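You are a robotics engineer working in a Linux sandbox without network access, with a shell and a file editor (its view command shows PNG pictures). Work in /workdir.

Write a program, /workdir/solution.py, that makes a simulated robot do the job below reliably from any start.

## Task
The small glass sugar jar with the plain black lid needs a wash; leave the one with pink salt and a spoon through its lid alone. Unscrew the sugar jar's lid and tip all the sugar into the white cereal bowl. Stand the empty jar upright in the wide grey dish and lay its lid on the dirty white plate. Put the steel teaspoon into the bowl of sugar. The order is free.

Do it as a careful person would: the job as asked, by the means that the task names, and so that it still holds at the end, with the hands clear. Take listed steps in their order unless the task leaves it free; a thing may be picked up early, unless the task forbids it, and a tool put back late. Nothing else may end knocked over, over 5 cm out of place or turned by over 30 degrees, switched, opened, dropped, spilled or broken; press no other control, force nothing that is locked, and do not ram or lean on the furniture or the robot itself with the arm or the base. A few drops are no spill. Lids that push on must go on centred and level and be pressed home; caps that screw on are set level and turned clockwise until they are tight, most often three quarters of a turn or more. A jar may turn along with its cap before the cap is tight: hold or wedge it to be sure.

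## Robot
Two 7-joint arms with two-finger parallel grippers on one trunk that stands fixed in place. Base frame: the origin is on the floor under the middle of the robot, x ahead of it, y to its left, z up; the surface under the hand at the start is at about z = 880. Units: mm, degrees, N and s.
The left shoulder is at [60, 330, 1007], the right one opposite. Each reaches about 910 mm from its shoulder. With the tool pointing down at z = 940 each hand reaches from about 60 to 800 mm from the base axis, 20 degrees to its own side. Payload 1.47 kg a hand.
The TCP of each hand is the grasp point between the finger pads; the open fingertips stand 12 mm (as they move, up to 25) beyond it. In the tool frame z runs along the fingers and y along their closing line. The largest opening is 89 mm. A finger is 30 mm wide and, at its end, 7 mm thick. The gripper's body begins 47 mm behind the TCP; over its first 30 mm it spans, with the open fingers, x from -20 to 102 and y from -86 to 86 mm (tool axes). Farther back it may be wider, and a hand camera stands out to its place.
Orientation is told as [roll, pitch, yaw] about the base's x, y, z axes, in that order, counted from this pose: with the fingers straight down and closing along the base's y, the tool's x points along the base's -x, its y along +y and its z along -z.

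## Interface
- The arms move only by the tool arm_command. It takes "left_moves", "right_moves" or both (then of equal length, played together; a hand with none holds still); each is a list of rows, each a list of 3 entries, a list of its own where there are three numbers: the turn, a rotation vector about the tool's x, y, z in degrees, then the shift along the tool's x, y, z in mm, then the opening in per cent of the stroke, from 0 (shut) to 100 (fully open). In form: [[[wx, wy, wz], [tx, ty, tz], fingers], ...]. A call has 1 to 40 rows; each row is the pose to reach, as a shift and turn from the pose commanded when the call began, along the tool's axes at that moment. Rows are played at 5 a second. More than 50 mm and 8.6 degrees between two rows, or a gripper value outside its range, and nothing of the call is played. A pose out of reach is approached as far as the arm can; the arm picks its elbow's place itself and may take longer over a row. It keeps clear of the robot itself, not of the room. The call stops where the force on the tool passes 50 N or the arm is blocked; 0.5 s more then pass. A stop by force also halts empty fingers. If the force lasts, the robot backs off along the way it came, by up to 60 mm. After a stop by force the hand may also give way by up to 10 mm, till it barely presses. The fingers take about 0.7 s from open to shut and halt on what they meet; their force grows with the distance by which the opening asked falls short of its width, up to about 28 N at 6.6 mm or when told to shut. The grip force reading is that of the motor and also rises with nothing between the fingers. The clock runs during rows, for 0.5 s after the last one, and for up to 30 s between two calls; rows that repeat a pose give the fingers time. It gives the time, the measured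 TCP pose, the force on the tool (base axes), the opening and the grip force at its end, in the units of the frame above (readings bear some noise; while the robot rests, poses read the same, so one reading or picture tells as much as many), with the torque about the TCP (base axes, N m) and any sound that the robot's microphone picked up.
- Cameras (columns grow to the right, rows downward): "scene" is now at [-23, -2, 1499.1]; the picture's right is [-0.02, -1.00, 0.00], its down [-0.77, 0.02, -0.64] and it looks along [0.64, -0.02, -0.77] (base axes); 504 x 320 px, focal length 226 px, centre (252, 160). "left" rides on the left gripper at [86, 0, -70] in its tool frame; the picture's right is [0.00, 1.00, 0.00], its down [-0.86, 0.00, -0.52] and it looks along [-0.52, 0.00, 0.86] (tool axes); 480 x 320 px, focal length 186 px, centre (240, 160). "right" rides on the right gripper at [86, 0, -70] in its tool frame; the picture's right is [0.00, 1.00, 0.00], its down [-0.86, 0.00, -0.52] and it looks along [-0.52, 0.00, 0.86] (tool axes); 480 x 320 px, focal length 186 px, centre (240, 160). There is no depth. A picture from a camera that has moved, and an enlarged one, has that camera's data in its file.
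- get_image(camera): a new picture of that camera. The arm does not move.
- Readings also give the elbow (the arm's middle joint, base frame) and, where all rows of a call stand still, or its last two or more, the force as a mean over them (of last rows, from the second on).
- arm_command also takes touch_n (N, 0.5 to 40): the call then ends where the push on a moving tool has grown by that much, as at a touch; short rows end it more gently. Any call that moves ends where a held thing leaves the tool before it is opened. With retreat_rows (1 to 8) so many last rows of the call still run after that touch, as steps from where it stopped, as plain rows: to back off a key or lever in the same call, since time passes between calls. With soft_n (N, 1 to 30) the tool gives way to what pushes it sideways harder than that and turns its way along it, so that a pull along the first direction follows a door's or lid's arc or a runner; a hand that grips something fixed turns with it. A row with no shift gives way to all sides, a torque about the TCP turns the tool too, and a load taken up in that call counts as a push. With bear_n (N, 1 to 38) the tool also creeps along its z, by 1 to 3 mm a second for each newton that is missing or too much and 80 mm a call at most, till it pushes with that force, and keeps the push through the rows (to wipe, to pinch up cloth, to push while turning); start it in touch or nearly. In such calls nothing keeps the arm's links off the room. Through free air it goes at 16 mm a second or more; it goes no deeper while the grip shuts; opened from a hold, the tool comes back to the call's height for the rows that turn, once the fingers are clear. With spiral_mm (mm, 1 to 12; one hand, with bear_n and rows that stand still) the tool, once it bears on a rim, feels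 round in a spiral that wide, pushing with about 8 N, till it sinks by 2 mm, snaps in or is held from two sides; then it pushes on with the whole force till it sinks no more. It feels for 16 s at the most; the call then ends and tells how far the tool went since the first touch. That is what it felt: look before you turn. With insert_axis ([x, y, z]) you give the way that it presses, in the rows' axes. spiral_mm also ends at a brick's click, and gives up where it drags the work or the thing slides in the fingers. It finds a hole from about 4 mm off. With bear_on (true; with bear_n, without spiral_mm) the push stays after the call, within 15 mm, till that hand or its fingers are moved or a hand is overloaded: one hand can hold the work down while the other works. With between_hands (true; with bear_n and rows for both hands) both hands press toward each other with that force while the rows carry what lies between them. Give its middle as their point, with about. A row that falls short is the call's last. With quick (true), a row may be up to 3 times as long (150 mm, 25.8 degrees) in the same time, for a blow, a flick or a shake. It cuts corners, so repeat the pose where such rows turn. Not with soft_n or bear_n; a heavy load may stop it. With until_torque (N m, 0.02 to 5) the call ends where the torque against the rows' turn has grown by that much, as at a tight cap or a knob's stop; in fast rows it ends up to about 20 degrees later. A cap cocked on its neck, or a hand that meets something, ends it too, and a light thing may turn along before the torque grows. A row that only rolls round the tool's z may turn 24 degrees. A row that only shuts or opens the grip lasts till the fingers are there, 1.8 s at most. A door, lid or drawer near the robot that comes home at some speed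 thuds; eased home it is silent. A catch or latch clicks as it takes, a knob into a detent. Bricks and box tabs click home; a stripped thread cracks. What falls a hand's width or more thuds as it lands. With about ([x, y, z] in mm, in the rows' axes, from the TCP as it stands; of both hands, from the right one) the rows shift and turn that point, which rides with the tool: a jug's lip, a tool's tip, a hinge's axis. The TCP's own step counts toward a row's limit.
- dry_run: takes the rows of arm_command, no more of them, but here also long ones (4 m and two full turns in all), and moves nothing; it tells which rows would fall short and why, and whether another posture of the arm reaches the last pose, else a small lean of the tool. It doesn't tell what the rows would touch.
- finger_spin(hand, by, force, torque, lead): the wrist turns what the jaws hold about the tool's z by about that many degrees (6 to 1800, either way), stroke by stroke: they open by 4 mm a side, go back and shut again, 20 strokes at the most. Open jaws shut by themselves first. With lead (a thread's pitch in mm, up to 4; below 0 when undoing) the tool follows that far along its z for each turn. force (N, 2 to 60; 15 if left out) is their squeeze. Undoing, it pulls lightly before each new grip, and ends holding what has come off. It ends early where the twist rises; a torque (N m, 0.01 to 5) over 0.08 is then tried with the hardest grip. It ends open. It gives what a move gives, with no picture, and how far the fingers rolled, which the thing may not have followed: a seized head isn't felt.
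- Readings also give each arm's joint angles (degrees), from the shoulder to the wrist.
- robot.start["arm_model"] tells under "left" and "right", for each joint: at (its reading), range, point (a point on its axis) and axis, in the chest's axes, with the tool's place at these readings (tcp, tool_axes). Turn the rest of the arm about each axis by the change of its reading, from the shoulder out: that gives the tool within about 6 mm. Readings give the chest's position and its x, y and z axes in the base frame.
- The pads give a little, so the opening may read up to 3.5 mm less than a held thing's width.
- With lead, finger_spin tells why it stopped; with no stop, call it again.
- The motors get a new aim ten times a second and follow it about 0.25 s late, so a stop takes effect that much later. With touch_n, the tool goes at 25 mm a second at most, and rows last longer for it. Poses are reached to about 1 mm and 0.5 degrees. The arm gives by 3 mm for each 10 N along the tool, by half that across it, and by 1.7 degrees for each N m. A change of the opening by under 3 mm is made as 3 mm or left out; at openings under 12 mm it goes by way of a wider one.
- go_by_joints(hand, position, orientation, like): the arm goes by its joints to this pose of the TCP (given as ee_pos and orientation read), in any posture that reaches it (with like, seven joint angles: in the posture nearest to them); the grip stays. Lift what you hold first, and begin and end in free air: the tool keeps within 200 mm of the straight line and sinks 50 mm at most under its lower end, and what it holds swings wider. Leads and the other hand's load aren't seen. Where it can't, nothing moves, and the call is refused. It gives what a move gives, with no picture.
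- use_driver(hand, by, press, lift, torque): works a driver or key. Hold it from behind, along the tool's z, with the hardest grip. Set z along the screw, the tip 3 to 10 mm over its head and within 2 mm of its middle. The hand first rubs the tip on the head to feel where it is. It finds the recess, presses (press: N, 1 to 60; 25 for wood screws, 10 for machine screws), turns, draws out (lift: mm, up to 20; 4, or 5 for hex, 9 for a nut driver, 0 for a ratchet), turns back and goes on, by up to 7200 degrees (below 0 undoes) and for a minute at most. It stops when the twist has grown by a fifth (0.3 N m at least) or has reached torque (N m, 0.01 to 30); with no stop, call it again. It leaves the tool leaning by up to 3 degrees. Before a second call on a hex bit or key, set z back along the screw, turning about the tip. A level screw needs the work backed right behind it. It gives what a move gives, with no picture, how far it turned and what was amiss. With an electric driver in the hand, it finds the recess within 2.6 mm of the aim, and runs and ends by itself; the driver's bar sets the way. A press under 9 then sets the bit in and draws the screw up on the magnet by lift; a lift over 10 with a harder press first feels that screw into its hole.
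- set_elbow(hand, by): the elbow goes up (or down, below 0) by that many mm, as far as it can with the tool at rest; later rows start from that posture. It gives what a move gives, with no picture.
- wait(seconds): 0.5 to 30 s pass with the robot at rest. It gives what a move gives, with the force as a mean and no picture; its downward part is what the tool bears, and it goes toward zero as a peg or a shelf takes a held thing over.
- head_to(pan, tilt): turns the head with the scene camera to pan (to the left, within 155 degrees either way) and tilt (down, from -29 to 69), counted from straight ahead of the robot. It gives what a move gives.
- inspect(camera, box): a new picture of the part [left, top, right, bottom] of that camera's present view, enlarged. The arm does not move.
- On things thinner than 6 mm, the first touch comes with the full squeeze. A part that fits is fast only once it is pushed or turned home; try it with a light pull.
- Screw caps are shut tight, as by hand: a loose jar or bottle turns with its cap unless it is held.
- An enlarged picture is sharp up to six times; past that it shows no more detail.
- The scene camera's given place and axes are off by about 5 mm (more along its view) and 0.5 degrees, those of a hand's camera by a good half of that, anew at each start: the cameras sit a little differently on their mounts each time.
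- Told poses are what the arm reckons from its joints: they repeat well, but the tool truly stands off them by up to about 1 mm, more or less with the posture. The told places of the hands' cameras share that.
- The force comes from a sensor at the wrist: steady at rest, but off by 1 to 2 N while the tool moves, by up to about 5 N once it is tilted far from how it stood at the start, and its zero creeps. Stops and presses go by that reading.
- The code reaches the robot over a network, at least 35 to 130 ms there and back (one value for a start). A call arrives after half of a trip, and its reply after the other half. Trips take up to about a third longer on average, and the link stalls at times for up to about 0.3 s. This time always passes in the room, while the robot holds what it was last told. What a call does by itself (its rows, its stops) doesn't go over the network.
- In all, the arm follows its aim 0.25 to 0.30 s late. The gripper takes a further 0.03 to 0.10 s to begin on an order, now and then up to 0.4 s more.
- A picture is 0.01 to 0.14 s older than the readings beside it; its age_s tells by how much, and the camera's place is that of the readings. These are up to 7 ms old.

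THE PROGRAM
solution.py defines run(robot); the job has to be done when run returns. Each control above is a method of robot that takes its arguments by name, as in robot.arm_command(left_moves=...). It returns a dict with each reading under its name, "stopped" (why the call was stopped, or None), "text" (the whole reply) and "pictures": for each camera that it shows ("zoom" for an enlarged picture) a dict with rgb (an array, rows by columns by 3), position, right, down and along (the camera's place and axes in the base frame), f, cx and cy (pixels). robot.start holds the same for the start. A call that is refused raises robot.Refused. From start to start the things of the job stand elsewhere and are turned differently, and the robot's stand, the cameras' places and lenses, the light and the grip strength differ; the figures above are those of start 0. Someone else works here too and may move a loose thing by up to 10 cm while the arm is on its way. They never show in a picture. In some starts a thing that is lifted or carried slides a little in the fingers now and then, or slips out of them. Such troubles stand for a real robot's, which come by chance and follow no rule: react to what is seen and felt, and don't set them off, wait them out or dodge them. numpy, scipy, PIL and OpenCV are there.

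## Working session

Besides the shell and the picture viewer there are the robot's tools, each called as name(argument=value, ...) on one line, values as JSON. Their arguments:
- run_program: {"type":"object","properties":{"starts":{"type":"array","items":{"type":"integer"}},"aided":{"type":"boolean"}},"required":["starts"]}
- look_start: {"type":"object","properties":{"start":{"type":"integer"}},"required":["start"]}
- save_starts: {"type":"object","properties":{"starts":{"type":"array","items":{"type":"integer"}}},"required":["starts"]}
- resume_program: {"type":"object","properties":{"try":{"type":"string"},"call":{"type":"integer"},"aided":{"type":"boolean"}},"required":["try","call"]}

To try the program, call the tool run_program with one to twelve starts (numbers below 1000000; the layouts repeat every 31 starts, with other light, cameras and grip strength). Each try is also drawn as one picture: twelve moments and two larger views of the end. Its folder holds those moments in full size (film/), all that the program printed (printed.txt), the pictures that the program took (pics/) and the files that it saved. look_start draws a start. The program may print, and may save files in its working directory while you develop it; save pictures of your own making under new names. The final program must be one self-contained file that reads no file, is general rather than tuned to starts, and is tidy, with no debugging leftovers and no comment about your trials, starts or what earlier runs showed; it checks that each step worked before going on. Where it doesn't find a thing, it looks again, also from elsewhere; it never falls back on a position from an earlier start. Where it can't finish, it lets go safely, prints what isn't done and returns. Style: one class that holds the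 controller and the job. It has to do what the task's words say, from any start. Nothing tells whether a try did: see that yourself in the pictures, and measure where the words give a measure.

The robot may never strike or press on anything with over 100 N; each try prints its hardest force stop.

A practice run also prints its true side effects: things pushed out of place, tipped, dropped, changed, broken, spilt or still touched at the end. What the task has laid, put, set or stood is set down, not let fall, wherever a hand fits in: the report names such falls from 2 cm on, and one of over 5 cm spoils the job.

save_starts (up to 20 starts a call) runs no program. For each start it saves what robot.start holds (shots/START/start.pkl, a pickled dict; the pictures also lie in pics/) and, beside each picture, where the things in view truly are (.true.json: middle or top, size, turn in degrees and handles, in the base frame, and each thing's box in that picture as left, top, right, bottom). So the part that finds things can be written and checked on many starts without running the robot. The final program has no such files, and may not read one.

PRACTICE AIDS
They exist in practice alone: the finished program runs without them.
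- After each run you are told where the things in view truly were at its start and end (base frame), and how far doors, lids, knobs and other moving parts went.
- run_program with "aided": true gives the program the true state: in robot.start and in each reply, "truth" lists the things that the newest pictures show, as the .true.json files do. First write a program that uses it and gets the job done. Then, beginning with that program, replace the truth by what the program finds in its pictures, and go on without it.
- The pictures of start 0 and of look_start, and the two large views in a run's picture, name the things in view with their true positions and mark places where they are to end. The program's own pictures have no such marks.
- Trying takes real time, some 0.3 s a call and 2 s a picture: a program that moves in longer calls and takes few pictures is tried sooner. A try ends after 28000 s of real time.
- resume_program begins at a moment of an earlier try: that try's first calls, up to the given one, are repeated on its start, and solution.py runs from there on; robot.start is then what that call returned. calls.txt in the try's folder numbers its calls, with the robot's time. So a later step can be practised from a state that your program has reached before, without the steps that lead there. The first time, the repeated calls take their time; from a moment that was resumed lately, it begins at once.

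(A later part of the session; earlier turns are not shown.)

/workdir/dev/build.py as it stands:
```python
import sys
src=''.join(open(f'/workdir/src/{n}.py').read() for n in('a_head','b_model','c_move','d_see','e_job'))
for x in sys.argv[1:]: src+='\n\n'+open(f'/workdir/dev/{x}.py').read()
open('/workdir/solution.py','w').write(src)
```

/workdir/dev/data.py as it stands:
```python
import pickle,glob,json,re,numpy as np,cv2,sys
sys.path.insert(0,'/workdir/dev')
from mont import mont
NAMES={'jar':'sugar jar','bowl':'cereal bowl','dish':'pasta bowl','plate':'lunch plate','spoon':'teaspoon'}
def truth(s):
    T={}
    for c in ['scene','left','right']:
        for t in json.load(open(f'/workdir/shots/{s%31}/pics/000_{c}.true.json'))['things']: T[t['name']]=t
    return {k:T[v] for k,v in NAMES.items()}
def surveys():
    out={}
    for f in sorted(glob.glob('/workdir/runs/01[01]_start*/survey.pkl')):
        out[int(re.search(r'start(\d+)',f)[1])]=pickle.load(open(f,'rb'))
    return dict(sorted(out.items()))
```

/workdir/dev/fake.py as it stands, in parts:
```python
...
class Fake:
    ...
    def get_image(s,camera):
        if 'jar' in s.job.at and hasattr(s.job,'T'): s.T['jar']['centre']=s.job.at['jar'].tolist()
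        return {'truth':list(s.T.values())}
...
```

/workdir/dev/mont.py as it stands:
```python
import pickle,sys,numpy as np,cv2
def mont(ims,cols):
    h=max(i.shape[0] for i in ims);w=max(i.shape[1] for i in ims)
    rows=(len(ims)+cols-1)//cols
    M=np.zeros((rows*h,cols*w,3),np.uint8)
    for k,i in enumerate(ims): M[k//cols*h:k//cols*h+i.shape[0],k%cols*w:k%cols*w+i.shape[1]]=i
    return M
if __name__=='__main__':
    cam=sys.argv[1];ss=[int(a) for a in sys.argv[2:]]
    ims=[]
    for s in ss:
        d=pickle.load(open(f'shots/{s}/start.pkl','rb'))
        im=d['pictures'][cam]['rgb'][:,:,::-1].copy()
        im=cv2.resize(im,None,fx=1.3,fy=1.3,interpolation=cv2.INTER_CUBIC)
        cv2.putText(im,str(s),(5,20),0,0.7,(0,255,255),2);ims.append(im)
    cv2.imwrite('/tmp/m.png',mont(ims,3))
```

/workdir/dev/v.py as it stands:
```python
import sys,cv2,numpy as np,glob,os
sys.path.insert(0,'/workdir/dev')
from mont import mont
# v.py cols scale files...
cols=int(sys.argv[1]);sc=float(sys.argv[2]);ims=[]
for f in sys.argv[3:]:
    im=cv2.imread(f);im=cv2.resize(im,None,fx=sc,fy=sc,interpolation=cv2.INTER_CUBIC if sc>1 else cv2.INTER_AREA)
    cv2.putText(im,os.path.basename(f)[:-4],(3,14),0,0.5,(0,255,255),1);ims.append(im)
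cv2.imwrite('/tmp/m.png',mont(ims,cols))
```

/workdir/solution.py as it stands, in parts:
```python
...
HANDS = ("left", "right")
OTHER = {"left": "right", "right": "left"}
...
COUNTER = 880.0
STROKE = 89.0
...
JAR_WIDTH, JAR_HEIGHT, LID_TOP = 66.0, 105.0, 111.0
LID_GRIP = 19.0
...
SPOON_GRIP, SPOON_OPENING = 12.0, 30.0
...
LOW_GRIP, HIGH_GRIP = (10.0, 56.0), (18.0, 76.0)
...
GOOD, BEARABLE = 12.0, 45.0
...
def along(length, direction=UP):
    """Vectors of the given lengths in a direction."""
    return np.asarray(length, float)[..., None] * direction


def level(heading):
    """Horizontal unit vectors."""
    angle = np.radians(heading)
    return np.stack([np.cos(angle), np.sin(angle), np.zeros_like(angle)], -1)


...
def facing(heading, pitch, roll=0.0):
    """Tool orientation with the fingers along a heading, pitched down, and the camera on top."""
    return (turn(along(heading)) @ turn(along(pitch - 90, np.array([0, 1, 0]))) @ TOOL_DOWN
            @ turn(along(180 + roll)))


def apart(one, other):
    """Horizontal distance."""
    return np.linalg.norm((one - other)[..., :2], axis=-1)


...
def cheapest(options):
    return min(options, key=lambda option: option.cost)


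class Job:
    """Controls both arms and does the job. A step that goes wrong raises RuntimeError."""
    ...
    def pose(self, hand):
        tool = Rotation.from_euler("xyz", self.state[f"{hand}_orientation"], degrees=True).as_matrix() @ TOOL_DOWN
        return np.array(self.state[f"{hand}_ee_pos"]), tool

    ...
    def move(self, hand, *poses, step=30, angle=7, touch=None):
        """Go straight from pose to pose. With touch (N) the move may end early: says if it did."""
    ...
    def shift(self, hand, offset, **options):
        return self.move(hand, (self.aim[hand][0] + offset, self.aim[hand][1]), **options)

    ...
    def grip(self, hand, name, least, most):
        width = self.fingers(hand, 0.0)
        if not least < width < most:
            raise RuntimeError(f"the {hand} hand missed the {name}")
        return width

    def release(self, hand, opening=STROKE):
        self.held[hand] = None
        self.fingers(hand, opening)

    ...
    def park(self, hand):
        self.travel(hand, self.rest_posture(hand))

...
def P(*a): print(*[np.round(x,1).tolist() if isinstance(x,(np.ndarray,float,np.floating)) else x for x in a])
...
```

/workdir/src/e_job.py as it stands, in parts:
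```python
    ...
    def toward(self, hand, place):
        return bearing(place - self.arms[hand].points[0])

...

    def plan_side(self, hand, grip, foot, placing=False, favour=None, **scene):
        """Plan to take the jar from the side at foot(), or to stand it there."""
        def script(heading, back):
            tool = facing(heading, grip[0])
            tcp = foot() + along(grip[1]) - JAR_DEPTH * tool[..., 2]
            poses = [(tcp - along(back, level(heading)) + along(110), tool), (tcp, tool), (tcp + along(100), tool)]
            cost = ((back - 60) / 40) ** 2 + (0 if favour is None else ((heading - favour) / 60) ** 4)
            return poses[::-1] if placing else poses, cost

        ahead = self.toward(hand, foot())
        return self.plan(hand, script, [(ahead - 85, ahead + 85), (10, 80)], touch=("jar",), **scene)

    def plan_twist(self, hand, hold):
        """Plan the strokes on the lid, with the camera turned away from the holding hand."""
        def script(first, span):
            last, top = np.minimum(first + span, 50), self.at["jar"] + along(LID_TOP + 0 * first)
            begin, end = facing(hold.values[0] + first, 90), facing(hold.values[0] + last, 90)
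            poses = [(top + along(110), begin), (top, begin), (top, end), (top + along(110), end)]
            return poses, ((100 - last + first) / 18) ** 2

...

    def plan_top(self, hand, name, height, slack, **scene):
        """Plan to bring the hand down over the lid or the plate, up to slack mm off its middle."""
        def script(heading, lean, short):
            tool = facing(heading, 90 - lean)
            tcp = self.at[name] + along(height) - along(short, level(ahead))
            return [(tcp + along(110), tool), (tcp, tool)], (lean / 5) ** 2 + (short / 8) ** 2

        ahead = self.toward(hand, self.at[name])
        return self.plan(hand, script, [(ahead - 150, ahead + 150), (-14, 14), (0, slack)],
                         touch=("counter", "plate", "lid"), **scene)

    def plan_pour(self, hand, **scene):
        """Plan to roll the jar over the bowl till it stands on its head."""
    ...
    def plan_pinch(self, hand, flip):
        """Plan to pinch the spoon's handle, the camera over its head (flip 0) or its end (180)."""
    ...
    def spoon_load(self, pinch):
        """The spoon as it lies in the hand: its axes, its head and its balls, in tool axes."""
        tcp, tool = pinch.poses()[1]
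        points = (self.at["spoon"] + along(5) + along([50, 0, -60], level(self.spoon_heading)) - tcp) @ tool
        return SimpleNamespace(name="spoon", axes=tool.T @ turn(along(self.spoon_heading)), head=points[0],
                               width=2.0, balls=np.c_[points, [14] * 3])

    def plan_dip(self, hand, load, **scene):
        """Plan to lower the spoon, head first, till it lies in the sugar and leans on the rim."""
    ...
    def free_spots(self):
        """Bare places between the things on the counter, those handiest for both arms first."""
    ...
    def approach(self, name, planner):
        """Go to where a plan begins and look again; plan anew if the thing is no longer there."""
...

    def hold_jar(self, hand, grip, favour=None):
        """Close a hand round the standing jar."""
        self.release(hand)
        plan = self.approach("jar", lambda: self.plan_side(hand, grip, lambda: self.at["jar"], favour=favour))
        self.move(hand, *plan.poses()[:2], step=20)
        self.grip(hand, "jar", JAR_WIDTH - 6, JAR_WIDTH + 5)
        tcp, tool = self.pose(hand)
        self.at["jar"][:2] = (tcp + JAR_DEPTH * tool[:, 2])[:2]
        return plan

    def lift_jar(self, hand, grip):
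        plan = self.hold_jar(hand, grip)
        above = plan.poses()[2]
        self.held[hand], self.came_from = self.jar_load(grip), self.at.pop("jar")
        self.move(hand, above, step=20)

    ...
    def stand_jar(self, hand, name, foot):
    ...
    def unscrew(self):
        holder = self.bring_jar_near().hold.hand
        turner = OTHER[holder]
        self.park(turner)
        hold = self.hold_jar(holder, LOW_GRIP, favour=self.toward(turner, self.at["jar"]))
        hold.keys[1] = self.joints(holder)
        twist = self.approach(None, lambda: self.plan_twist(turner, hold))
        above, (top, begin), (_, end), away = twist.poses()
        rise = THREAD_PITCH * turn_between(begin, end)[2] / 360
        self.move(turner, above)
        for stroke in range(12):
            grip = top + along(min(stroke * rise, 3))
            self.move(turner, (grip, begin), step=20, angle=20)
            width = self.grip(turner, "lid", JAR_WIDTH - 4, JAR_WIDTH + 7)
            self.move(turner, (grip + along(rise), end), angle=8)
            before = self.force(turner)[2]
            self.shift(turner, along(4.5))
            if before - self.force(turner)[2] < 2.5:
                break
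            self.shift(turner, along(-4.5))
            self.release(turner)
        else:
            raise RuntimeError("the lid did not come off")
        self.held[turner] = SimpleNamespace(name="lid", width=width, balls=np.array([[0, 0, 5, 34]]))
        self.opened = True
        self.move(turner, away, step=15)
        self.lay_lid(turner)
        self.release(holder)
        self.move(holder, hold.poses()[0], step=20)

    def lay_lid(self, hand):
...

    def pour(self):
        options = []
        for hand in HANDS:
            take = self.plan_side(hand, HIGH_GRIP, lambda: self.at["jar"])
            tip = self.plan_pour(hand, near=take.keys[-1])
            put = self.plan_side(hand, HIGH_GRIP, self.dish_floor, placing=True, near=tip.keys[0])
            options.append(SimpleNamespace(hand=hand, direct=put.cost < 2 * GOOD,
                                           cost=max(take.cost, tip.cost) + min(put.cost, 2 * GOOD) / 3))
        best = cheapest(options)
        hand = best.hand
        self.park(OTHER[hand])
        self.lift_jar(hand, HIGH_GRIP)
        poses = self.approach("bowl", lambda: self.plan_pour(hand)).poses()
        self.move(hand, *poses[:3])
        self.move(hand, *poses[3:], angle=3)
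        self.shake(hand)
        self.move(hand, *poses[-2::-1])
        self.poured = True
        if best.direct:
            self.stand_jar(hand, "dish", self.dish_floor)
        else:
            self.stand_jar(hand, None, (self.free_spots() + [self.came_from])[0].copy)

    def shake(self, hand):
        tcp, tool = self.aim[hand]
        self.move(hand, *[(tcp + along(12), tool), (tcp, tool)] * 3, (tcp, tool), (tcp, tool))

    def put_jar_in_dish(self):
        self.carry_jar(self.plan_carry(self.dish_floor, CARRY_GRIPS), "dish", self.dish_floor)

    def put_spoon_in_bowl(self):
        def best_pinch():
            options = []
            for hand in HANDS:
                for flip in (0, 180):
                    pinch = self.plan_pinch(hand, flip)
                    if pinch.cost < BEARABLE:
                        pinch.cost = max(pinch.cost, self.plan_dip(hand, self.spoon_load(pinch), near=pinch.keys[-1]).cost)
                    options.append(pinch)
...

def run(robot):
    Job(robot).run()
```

run_program(starts=[7], aided=true)

```text
start 7: the program crashed; ended at 128 s after 72 calls; force stops 0; side effects: none; picture: runs/012_start7/film.png
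truly, at the start (base frame, mm): sugar jar middle [551.0, 94.0, 932.0], turned 50.0 degrees; cereal bowl middle [458.0, 313.0, 914.0], turned 42.0 degrees; pasta bowl middle [470.0, -270.0, 902.0], turned -90.0 degrees; sugar jar lid middle [551.0, 94.0, 981.0], turned 50.0 degrees; lunch plate middle [725.0, 236.0, 890.0], turned 0.0 degrees; teaspoon middle [717.0, -32.0, 887.0], turned 157.0 degrees; sponge middle [650.0, -255.0, 896.0]
truly, at the end (base frame, mm): sugar jar middle [469.0, -270.0, 939.0], turned -8.0 degrees; cereal bowl middle [458.0, 313.0, 914.0], turned 42.0 degrees; pasta bowl middle [470.0, -270.0, 902.0], turned -90.0 degrees; sugar jar lid middle [726.0, 237.0, 896.0], turned -129.0 degrees; lunch plate middle [725.0, 236.0, 890.0], turned 0.0 degrees; teaspoon middle [746.0, 52.0, 887.0], turned 159.0 degrees; dish brush middle [725.0, -178.0, 900.0], turned 1.0 degrees; latte mug middle [875.0, -75.0, 947.0], turned -75.0 degrees; mug middle [872.0, 40.0, 927.0], turned 105.0 degrees; sponge middle [650.0, -255.0, 896.0]; measuring jug middle [990.0, 0.0, 952.0], turned -100.0 degrees; kettle switch middle [843.0, 212.0, 918.0], turned to 0.0 degrees (shut 0.0, open 14.0); tea drawer middle [569.0, 150.0, 754.0], slid to 0.0 (shut 0.0, open 420.0); spray bottle middle [1000.0, -175.0, 1015.0], turned -70.0 degrees; plastic beaker middle [745.0, -354.0, 943.0], turned -90.0 degrees; spray bottle trigger middle [987.0, -141.0, 1105.0], turned to -0.0 degrees (shut 0.0, open 20.0)
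truly, parts that move: tea drawer slides from 0 (shut) to 420 (open) mm: 0 at the start, 0 to 0 on the way, 0 at the end; kettle switch turns from 0 (shut) to 14 (open) degrees: 0 at the start, 0 to 0 on the way, 0 at the end; toaster lever slides from 0 (shut) to 76 (open) mm: -0 at the start, -0 to -0 on the way, -0 at the end; kettle lid turns from 0 (shut) to 82 (open) degrees: -0 at the start, -0 to -0 on the way, -0 at the end; cutlery drawer slides from 0 (shut) to 420 (open) mm: 0 at the start, 0 to 0 on the way, 0 at the end; utensil drawer slides from 0 (shut) to 420 (open) mm: 0 at the start, 0 to 0 on the way, 0 at the end; spray bottle trigger turns from 0 (shut) to 20 (open) degrees: -0 at the start, -0 to -0 on the way, -0 at the end
64(46.0)]
    103.4 stand_jar right [468.3, -266.3, 1063.4] F [0.1, 0.3, -1.2] T [0.01, 0.07, 0.08] w 65.3 27.0 
    105.2 set_down right [467.7, -266.5, 981.4] F [0.3, 0.2, -1.1] T [0.02, 0.08, 0.08] w 65.3 27.1 
    107.1 set_down right [467.6, -266.5, 964.4] F [-0.2, -0.1, 0.6] T [0.05, 0.11, 0.14] w 65.3 27.4 touch
    108.3 release right [467.6, -266.5, 964.4] F [-0.2, 0.1, 0.5] T [0.04, 0.08, 0.14] w 88.4 0.0 
    110.3 stand_jar right [442.7, -212.6, 1072.9] F [0.0, 0.3, 0.1] T [-0.02, 0.06, 0.09] w 88.4 0.2 
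      route right 1 [np.float64(128.0)]
      plan plan_pinch left cost 10.3 [-20.7, 0.3] [-2, 65, 66, 62, -67, 65, -148] 0.3s
      plan plan_dip left cost 4.3 [-77.9, 40.9] [-3, 16, 33, 114, -49, 103, -33] 0.3s
      plan plan_pinch left cost 4.9 [18.4, 0.4] [23, 50, 11, 60, -13, 53, 12] 0.3s
      plan plan_dip left cost 3.4 [-93.5, 36.0] [12, 2, 14, 128, -49, 83, 134] 0.3s
      plan plan_pinch right cost 6.5 [-14.4, -3.3] [15, 49, 20, 61, -27, 63, -119] 0.2s
      plan plan_dip right cost 1.8 [-180.0, 40.7] [63, 48, 9, 66, -69, 60, -79] 0.2s
      plan plan_pinch right cost 4.6 [14.6, 2.8] [27, 47, -1, 61, -9, 60, 54] 0.3s
      plan plan_dip right cost 1.0 [-129.3, 37.6] [56, 38, -1, 89, -36, 0, 40] 0.3s
      route right 1 [np.float64(80.0)]
    122.0 release right [711.4, -33.1, 998.7] F [0.0, 0.0, 0.2] T [0.0, 0.0, 0.0] w 30.4 0.1 
    123.6 put_spoon_in_bowl right [722.2, -35.6, 922.7] F [-0.1, 0.6, 0.4] T [-0.09, -0.01, -0.03] w 30.4 0.1 
    125.8 put_spoon_in_bowl right [721.8, -35.2, 908.6] F [-0.1, 0.3, 0.9] T [-0.08, 0.01, -0.02] w 30.4 0.5 touch
    126.6 shift right [721.5, -35.2, 911.0] F [0.2, 0.3, 0.1] T [-0.04, 0.03, -0.02] w 30.4 0.0 
    127.8 grip right [721.5, -35.1, 911.1] F [0.1, 0.2, 0.1] T [-0.03, 0.02, -0.02] w 0.0 20.8 
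Traceback (most recent call last):
  File "solution.py", line 698, in run
    Job(robot).run()
    ~~~~~~~~~~~~~~^^
  File "solution.py", line 694, in run
    self.put_spoon_in_bowl()
    ~~~~~~~~~~~~~~~~~~~~~~^^
  File "solution.py", line 677, in put_spoon_in_bowl
    self.grip(hand, "spoon", 1.5, 14)
    ~~~~~~~~~^^^^^^^^^^^^^^^^^^^^^^^^
  File "solution.py", line 357, in grip
    raise RuntimeError(f"the {hand} hand missed the {name}")
RuntimeError: the right hand missed the spoon
```

View /workdir/runs/012_start7/film.png

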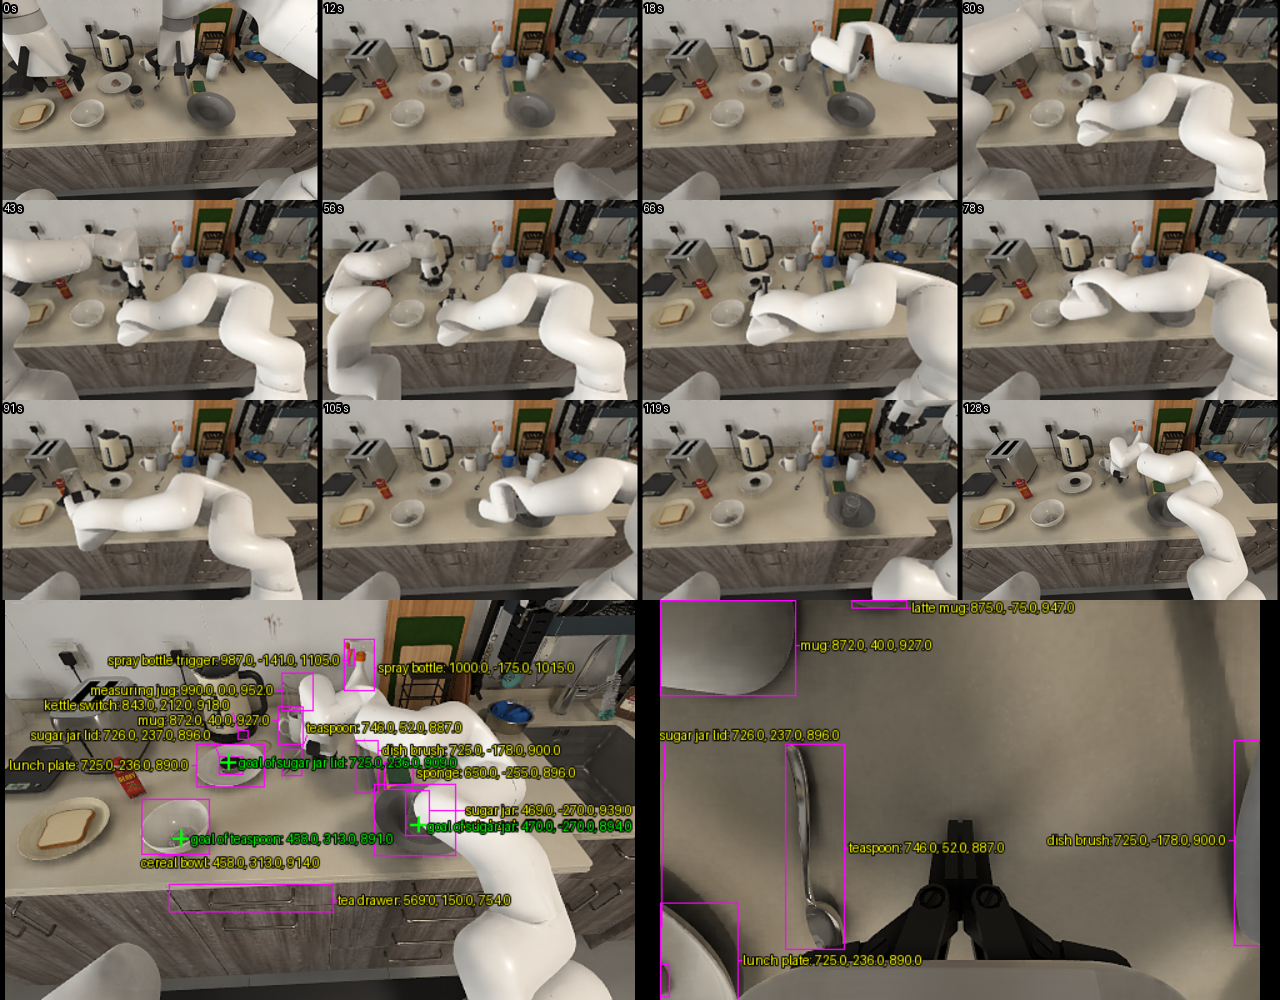

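```bash
cd /workdir; grep -v -E "plan_|route" runs/012_start7/printed.txt | cut -c1-130 | head -48; tail -12 runs/012_start7/calls.txt | cut -c1-200
```

```text
    14.1 release right [348.5, -631.8, 1351.0] F [0.1, 0.3, 0.2] T [-0.02, 0.04, 0.03] w 88.7 0.1 
    23.4 hold_jar right [547.0, 94.3, 937.3] F [-0.3, 0.2, 0.0] T [-0.01, 0.06, -0.05] w 88.7 0.2 
    24.6 grip right [546.7, 94.3, 936.9] F [-0.2, 0.2, 0.2] T [-0.01, 0.1, -0.04] w 64.4 28.1 
    30.2 unscrew left [551.0, 93.9, 1100.5] F [0.2, -0.2, 0.0] T [0.02, 0.04, 0.01] w 88.7 0.0 
    32.0 unscrew left [550.9, 94.5, 991.5] F [0.0, -0.1, 0.4] T [0.0, 0.01, 0.0] w 88.7 0.0 
    33.9 grip left [550.5, 94.2, 991.4] F [-0.1, -0.2, 2.0] T [-0.02, 0.04, -0.01] w 66.5 27.7 
    37.1 unscrew left [550.0, 93.6, 992.6] F [0.2, -0.6, 2.6] T [-0.02, 0.07, -0.07] w 66.5 28.1 
    37.9 shift left [550.3, 94.1, 994.7] F [1.0, -0.6, -2.0] T [0.01, -0.05, -0.03] w 66.5 27.8 
    38.7 shift left [550.3, 93.1, 992.7] F [-0.6, -0.9, 1.9] T [-0.02, 0.04, 0.0] w 66.5 27.7 
    39.7 release left [550.5, 94.3, 991.7] F [0.1, -0.1, 0.1] T [0.01, 0.03, 0.0] w 88.4 0.0 
    41.4 unscrew left [550.5, 93.8, 991.9] F [0.0, 0.0, 0.2] T [0.0, 0.0, 0.01] w 88.4 0.1 
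    43.1 grip left [550.6, 94.1, 992.1] F [0.1, 0.3, 0.5] T [0.0, 0.0, 0.01] w 67.2 27.3 
    46.4 unscrew left [550.4, 93.9, 992.9] F [0.2, -0.2, 0.1] T [-0.02, 0.04, 0.01] w 67.2 28.3 
    47.2 shift left [550.7, 93.9, 997.0] F [0.0, 0.0, -0.2] T [0.01, 0.01, 0.0] w 67.2 27.7 
    49.2 unscrew left [550.7, 94.5, 1100.2] F [0.1, -0.1, -0.2] T [0.02, 0.03, 0.01] w 67.2 28.0 
    51.9 lay_lid left [724.7, 236.3, 1014.7] F [0.1, -0.3, -0.2] T [0.03, 0.02, 0.0] w 66.0 25.8 
    53.5 set_down left [724.6, 236.9, 924.0] F [0.1, -0.1, 0.4] T [0.01, 0.02, 0.01] w 66.0 25.5 
    55.5 set_down left [724.9, 235.5, 905.8] F [0.3, -0.1, 0.7] T [0.02, 0.01, 0.0] w 66.0 25.7 touch
    56.5 release left [724.9, 235.6, 905.8] F [0.1, -0.1, 0.4] T [0.0, 0.03, 0.0] w 88.7 0.1 
    58.2 lay_lid left [724.9, 236.5, 1014.9] F [-0.1, -0.3, 0.0] T [0.05, -0.01, 0.0] w 88.7 0.0 
    64.3 release right [547.1, 94.2, 936.6] F [0.0, 0.2, 0.0] T [0.0, 0.07, -0.05] w 88.7 0.1 
    66.3 unscrew right [491.0, 97.4, 1046.1] F [-0.1, 0.3, -0.2] T [-0.01, 0.04, -0.06] w 88.7 0.0 
    70.4 release right [491.3, 97.5, 1046.7] F [-0.1, 0.4, -0.2] T [-0.01, 0.04, -0.07] w 88.7 0.1 
    74.1 hold_jar right [547.3, 94.1, 957.8] F [-0.2, 0.4, 0.1] T [-0.02, 0.06, -0.05] w 88.7 0.1 
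    76.1 grip right [547.1, 94.1, 957.7] F [0.0, 0.6, 0.1] T [-0.03, 0.07, -0.05] w 65.6 27.5 
    77.9 lift_jar right [547.0, 93.6, 1057.5] F [-0.2, 0.4, -1.6] T [-0.02, 0.05, -0.06] w 65.6 27.7 
    83.7 pour right [492.7, 269.5, 1038.3] F [-0.1, 0.5, -1.6] T [0.03, 0.1, -0.14] w 65.3 26.6 
    90.7 pour right [468.9, 317.0, 1076.2] F [-0.1, 0.8, -1.4] T [0.01, 0.11, -0.16] w 65.3 26.6 
    92.9 shake right [468.8, 317.2, 1075.9] F [0.0, 0.6, -1.4] T [0.01, 0.12, -0.15] w 65.3 26.7 
    99.5 pour right [453.8, 311.5, 1077.3] F [-0.1, 0.6, -1.8] T [0.0, 0.02, -0.17] w 65.3 26.8 
    103.4 stand_jar right [468.3, -266.3, 1063.4] F [0.1, 0.3, -1.2] T [0.01, 0.07, 0.08] w 65.3 27.0 
    105.2 set_down right [467.7, -266.5, 981.4] F [0.3, 0.2, -1.1] T [0.02, 0.08, 0.08] w 65.3 27.1 
    107.1 set_down right [467.6, -266.5, 964.4] F [-0.2, -0.1, 0.6] T [0.05, 0.11, 0.14] w 65.3 27.4 touch
    108.3 release right [467.6, -266.5, 964.4] F [-0.2, 0.1, 0.5] T [0.04, 0.08, 0.14] w 88.4 0.0 
    110.3 stand_jar right [442.7, -212.6, 1072.9] F [0.0, 0.3, 0.1] T [-0.02, 0.06, 0.09] w 88.4 0.2 
    122.0 release right [711.4, -33.1, 998.7] F [0.0, 0.0, 0.2] T [0.0, 0.0, 0.0] w 30.4 0.1 
    123.6 put_spoon_in_bowl right [722.2, -35.6, 922.7] F [-0.1, 0.6, 0.4] T [-0.09, -0.01, -0.03] w 30.4 0.1 
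    125.8 put_spoon_in_bowl right [721.8, -35.2, 908.6] F [-0.1, 0.3, 0.9] T [-0.08, 0.01, -0.02] w 30.4 0.5 touch
    126.6 shift right [721.5, -35.2, 911.0] F [0.2, 0.3, 0.1] T [-0.04, 0.03, -0.02] w 30.4 0.0 
    127.8 grip right [721.5, -35.1, 911.1] F [0.1, 0.2, 0.1] T [-0.03, 0.02, -0.02] w 0.0 20.8 
Traceback (most recent call last):
  File "solution.py", line 698, in run
    Job(robot).run()
    ~~~~~~~~~~~~~~^^
61 110.3 s arm_command
62 112.0 s go_by_joints
63 113.6 s go_by_joints
64 115.2 s go_by_joints
65 118.9 s go_by_joints
66 120.5 s go_by_joints
67 120.6 s get_image
68 122.0 s arm_command
69 123.6 s arm_command
70 125.8 s arm_command
71 126.6 s arm_command
72 127.8 s arm_command
```

```bash
cd /workdir; ls runs/012_start7/pics; python dev/v.py 3 0.9 runs/012_start7/pics/0[1-9]*.png
```

```text
000_left.json
000_left.png
000_right.json
000_right.png
000_scene.json
000_scene.png
011_scene.json
011_scene.png
017_right.json
017_right.png
040_left.json
040_left.png
056_right.json
056_right.png
062_right.json
062_right.png
072_right.json
072_right.png
086_right.json
086_right.png
```

View /tmp/m.png

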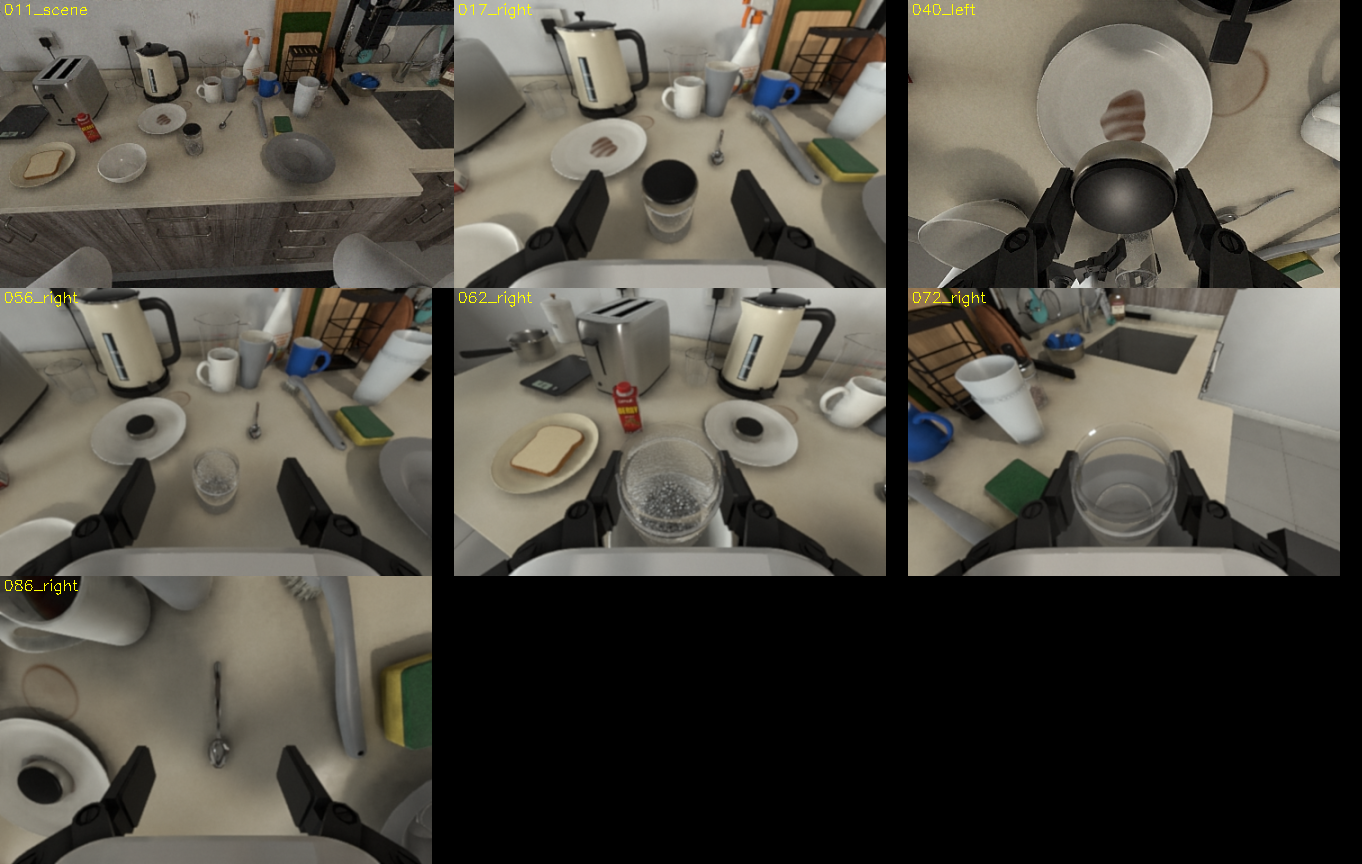

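```bash
cd /workdir
python - <<'E'
s=open('src/e_job.py').read()
old=s[s.index("        def script(first, span):"):s.index("    def plan_top(")]
new='''        def script(first, span, back):
            last, top = np.minimum(first + span, 50), self.at["jar"] + along(LID_TOP + 0 * first)
            begin, end = facing(hold.values[0] + first, 90), facing(hold.values[0] + last, 90)
            above = top + along(100) - along(back, level(self.toward(hand, self.at["jar"])))
            poses = [(above, begin), (top + along(35), begin), (top, begin), (top, end), (top + along(45), end), (above, end)]
            return poses, ((100 - last + first) / 18) ** 2 + (back / 30) ** 2

        return self.plan(hand, script, [(-50, 0), (50, 110), (0, 70)], touch=("jar",), partner=hold.keys[1])

'''
s=s.replace(old,new)
s=s.replace("above, (top, begin), (_, end), away = twist.poses()","above, near, (top, begin), (_, end), *away = twist.poses()")
s=s.replace("        self.move(turner, above)\n        for stroke","        self.move(turner, above, near)\n        for stroke")
s=s.replace("self.move(turner, away, step=15)","self.move(turner, *away, step=15)")
s=s.replace("""            return [(tcp + along(110), tool), (tcp, tool)], (lean / 5) ** 2 + (short / 8) ** 2
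""","""            poses = [(tcp + along(110) - along(3 * short, level(ahead)), tool), (tcp, tool)]
            return poses, (lean / 5) ** 2 + (short / 8) ** 2
""")
s=s.replace("""        self.lay_lid(turner)
        self.release(holder)
        self.move(holder, hold.poses()[0], step=20)
""","""        self.release(holder)
        self.move(holder, hold.poses()[0], step=20)
""")
old=s[s.index("    def pour(self):"):s.index("    def shake(")]
new='''    def fetch_lid(self):
        plan = self.approach("lid", lambda: self.alone(cheapest(
            [self.plan_top(hand, "lid", LID_GRIP + 2, 0) for hand in HANDS
             if self.plan_top(hand, "plate", 25, 20).cost < BEARABLE])))
        above, down = plan.poses()
        self.release(plan.hand)
        self.move(plan.hand, above, down, step=20)
        self.held[plan.hand] = self.lid_load(self.grip(plan.hand, "lid", JAR_WIDTH - 4, JAR_WIDTH + 7))
        del self.at["lid"]
        self.move(plan.hand, above, step=20)

    def fetch_open_jar(self):
        options = []
        for hand in HANDS:
            take = self.plan_side(hand, HIGH_GRIP, lambda: self.at["jar"])
            tip = self.plan_pour(hand, near=take.keys[-1])
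            put = self.plan_side(hand, HIGH_GRIP, self.dish_floor, placing=True, near=tip.keys[0])
            options.append(SimpleNamespace(hand=hand, cost=max(take.cost, tip.cost) + min(put.cost, 2 * GOOD) / 3))
        self.lift_jar(self.alone(cheapest(options)).hand, HIGH_GRIP)

    def pour(self, hand):
        poses = self.approach("bowl", lambda: self.plan_pour(hand)).poses()
        self.move(hand, *poses[:3])
        self.move(hand, *poses[3:], angle=3)
        self.shake(hand)
        self.move(hand, *poses[-2::-1])
        self.poured = True

    def put_jar_down(self, hand):
        if self.poured and self.plan_side(hand, self.held[hand].grip, self.dish_floor, placing=True).cost < 2 * GOOD:
            self.stand_jar(hand, "dish", self.dish_floor)
        else:
            self.stand_jar(hand, None, (self.free_spots() + [self.came_from])[0].copy)

'''
s=s.replace(old,new)
s=s.replace("""self.held[turner] = SimpleNamespace(name="lid", width=width, balls=np.array([[0, 0, 5, 34]]))""","self.held[turner] = self.lid_load(width)")
s=s.replace("    def plan_side(",'''    def lid_load(self, width):
        return SimpleNamespace(name="lid", width=width, balls=np.array([[0, 0, 5, 34]]))

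    def plan_side(''')
s=s.replace("    def hold_jar(",'''    def alone(self, plan):
        """Get the other arm out of a plan's way."""
        self.park(OTHER[plan.hand])
        return plan

    def hold_jar(''')
old=s[s.index("    def put_spoon_in_bowl(self):"):s.index("def run(robot):")]
new='''    def fetch_spoon(self):
        def best_pinch():
            options = [self.plan_pinch(hand, flip) for hand in HANDS for flip in (0, 180)]
            for pinch in options:
                if pinch.cost < BEARABLE:
                    dip = self.plan_dip(pinch.hand, self.spoon_load(pinch), near=pinch.keys[-1])
                    pinch.cost = max(pinch.cost, dip.cost)
            return self.alone(cheapest(options))

        for hand in HANDS:
            self.park(hand)
        pinch = self.approach("spoon", best_pinch)
        hand, (above, down, away) = pinch.hand, pinch.poses()
        self.release(hand, SPOON_OPENING)
        self.move(hand, above, (down[0] + along(12), down[1]), step=20)
        if self.move(hand, (down[0] - along(4), down[1]), step=3, touch=3):
            self.shift(hand, along(1.5))
        self.grip(hand, "spoon", 1.5, 14)
        self.held[hand] = self.spoon_load(pinch)
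        del self.at["spoon"]
        self.move(hand, away, step=20)

    def dip_spoon(self, hand):
        above, down, away = self.approach("bowl", lambda: self.plan_dip(hand, self.held[hand])).poses()
        self.move(hand, above, (down[0] + along(20), down[1]), step=20)
        self.move(hand, down, step=4, touch=2.5)
        self.release(hand, SPOON_OPENING)
        self.at["spoon"] = self.at["bowl"].copy()
        self.move(hand, away, step=20)

    # ------------------------------------------------------------------ the whole job

    def lies_in(self, name, vessel, slack):
        return name in self.at and vessel in self.at and apart(self.at[name], self.at[vessel]) < slack

    def undone(self):
        tasks = {"the lid is not unscrewed": self.opened,
                 "the lid is not on the plate": self.lies_in("lid", "plate", 50),
                 "the sugar is not in the bowl": self.poured,
                 "the jar is not in the dish": self.poured and self.lies_in("jar", "dish", 40),
                 "the spoon is not in the bowl": self.lies_in("spoon", "bowl", 60)}
        return [task for task, done in tasks.items() if not done]

    def next_step(self):
        for hand, held in self.held.items():
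            if held and held.name == "lid":
                return self.lay_lid(hand)
            if held and held.name == "spoon":
                return self.dip_spoon(hand)
            if held:
                return self.pour(hand) if self.opened and not self.poured else self.put_jar_down(hand)
        if not self.opened:
            return self.unscrew()
        if not self.lies_in("lid", "plate", 50):
            return self.fetch_lid()
        if not self.poured:
            return self.fetch_open_jar()
        if not self.lies_in("jar", "dish", 40):
            return self.put_jar_in_dish()
        return self.fetch_spoon()

    def back_off(self):
        """Open the empty hands and draw all hands up and away from the counter."""
        for hand in sorted(HANDS, key=lambda hand: self.aim[hand][1][2, 2]):
            tcp, tool = self.aim[hand]
            if not self.held[hand]:
                self.release(hand, max(self.opening[hand], SPOON_OPENING if self.state[f"{hand}_width"] < 20 else STROKE))
            if tcp[2] < COUNTER + 150:
                self.shift(hand, along(80) - (0 if self.held[hand] else 30) * tool[:, 2], step=20)

    def run(self):
        for _ in range(8):
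            try:
                for hand in HANDS:
                    if not self.held[hand]:
                        self.park(hand)
                self.survey()
                if not self.undone():
                    return
                while self.undone():
                    self.next_step()
            except RuntimeError as trouble:
                print(f"Trying again: {trouble}.")
                self.back_off()


'''
s=s.replace(old,new)
open('src/e_job.py','w').write(s)
E
cat > dev/aid.py <<'E'
NAMES={'jar':'sugar jar','bowl':'cereal bowl','dish':'pasta bowl','plate':'lunch plate','spoon':'teaspoon','lid':'sugar jar lid'}
def _truth(s,d):
    tr=d.get('truth') or []
    T=s.__dict__.setdefault('T',{})
    for t in (tr['things'] if isinstance(tr,dict) else tr):
        o=T.get(t['name']);T[t['name']]=t
        n={v:k for k,v in NAMES.items()}.get(t['name'])
        if o and n and n in s.at and apart(np.array(o['centre']),np.array(t['centre']))>8 and apart(s.at[n],np.array(t['centre']))>8:
            P('!! MOVED',n,o['centre'],t['centre'],'t',s.state['time_s'],'hand dist before',[round(np.linalg.norm(p-o['centre'])) for p in s.__dict__.get('lastp',[])],'after',[round(np.linalg.norm(s.pose(h)[0]-o['centre'])) for h in HANDS],[f.name for f in traceback.extract_stack()[-7:-2]])
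    s.lastp=[s.pose(h)[0] for h in HANDS]
    return T
_note=Job.note
def note(s,d):
    _note(s,d);_truth(s,d)
    if d.get('stopped') and 'as much as was asked' not in d['stopped']: P('!! stopped',d['stopped'])
    for k in d:
        if k not in s.robot.start and k not in('stopped','text','truth') and d[k]: P('!! key',s.state['time_s'],k,d[k])
    for h in HANDS:
        if s.held[h] and 'time_s' in d and NAMES[s.held[h].name] in [t['name'] for t in d.get('truth') or []]:
            t=s.T[NAMES[s.held[h].name]];p,R=s.pose(h);P('        inhand',s.held[h].name,(np.array(t['centre'])-p)@R,t.get('tilt'),s.state[h+'_width'])
    return d
Job.note=note
def _set(s,n):
    t=s.T[NAMES[n]];s.at[n]=np.array(t['centre'][:2]+[t['foot_top_z'][0] if n in('jar','lid') else 880.],float)
    if n=='spoon': s.spoon_heading=t['yaw']
def survey(s):
    if not s.at: _truth(s,s.robot.start)
    _truth(s,s.robot.get_image(camera='scene'))
    for n in ['jar','bowl','dish','plate','spoon']+['lid']*s.opened:
        if n not in [x.name for x in s.held.values() if x]: _set(s,n);P('   survey',n,s.T[NAMES[n]]['centre'],s.T[NAMES[n]].get('tilt'))
def look_again(s,n,h):
    _truth(s,s.robot.get_image(camera=h));_truth(s,s.robot.get_image(camera='scene'));old=s.at[n];_set(s,n);d=apart(old,s.at[n])
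    if d>3: P('!! seen moved',n,d,s.state['time_s'])
    return d
Job.survey=survey;Job.look_again=look_again
E
python dev/build.py log aid; cat > dev/ev.sh <<'E'
#!/bin/bash
# ev.sh RUN : notable lines of each try
for d in $(ls -d /workdir/runs/$1_start* | sort -V); do echo "== ${d##*/}"; grep -E "^!!|Trying|Error|^Not|^Done" $d/printed.txt | cut -c1-${2:-220}; done
E
chmod +x dev/ev.sh
```

```text
(no output)
```

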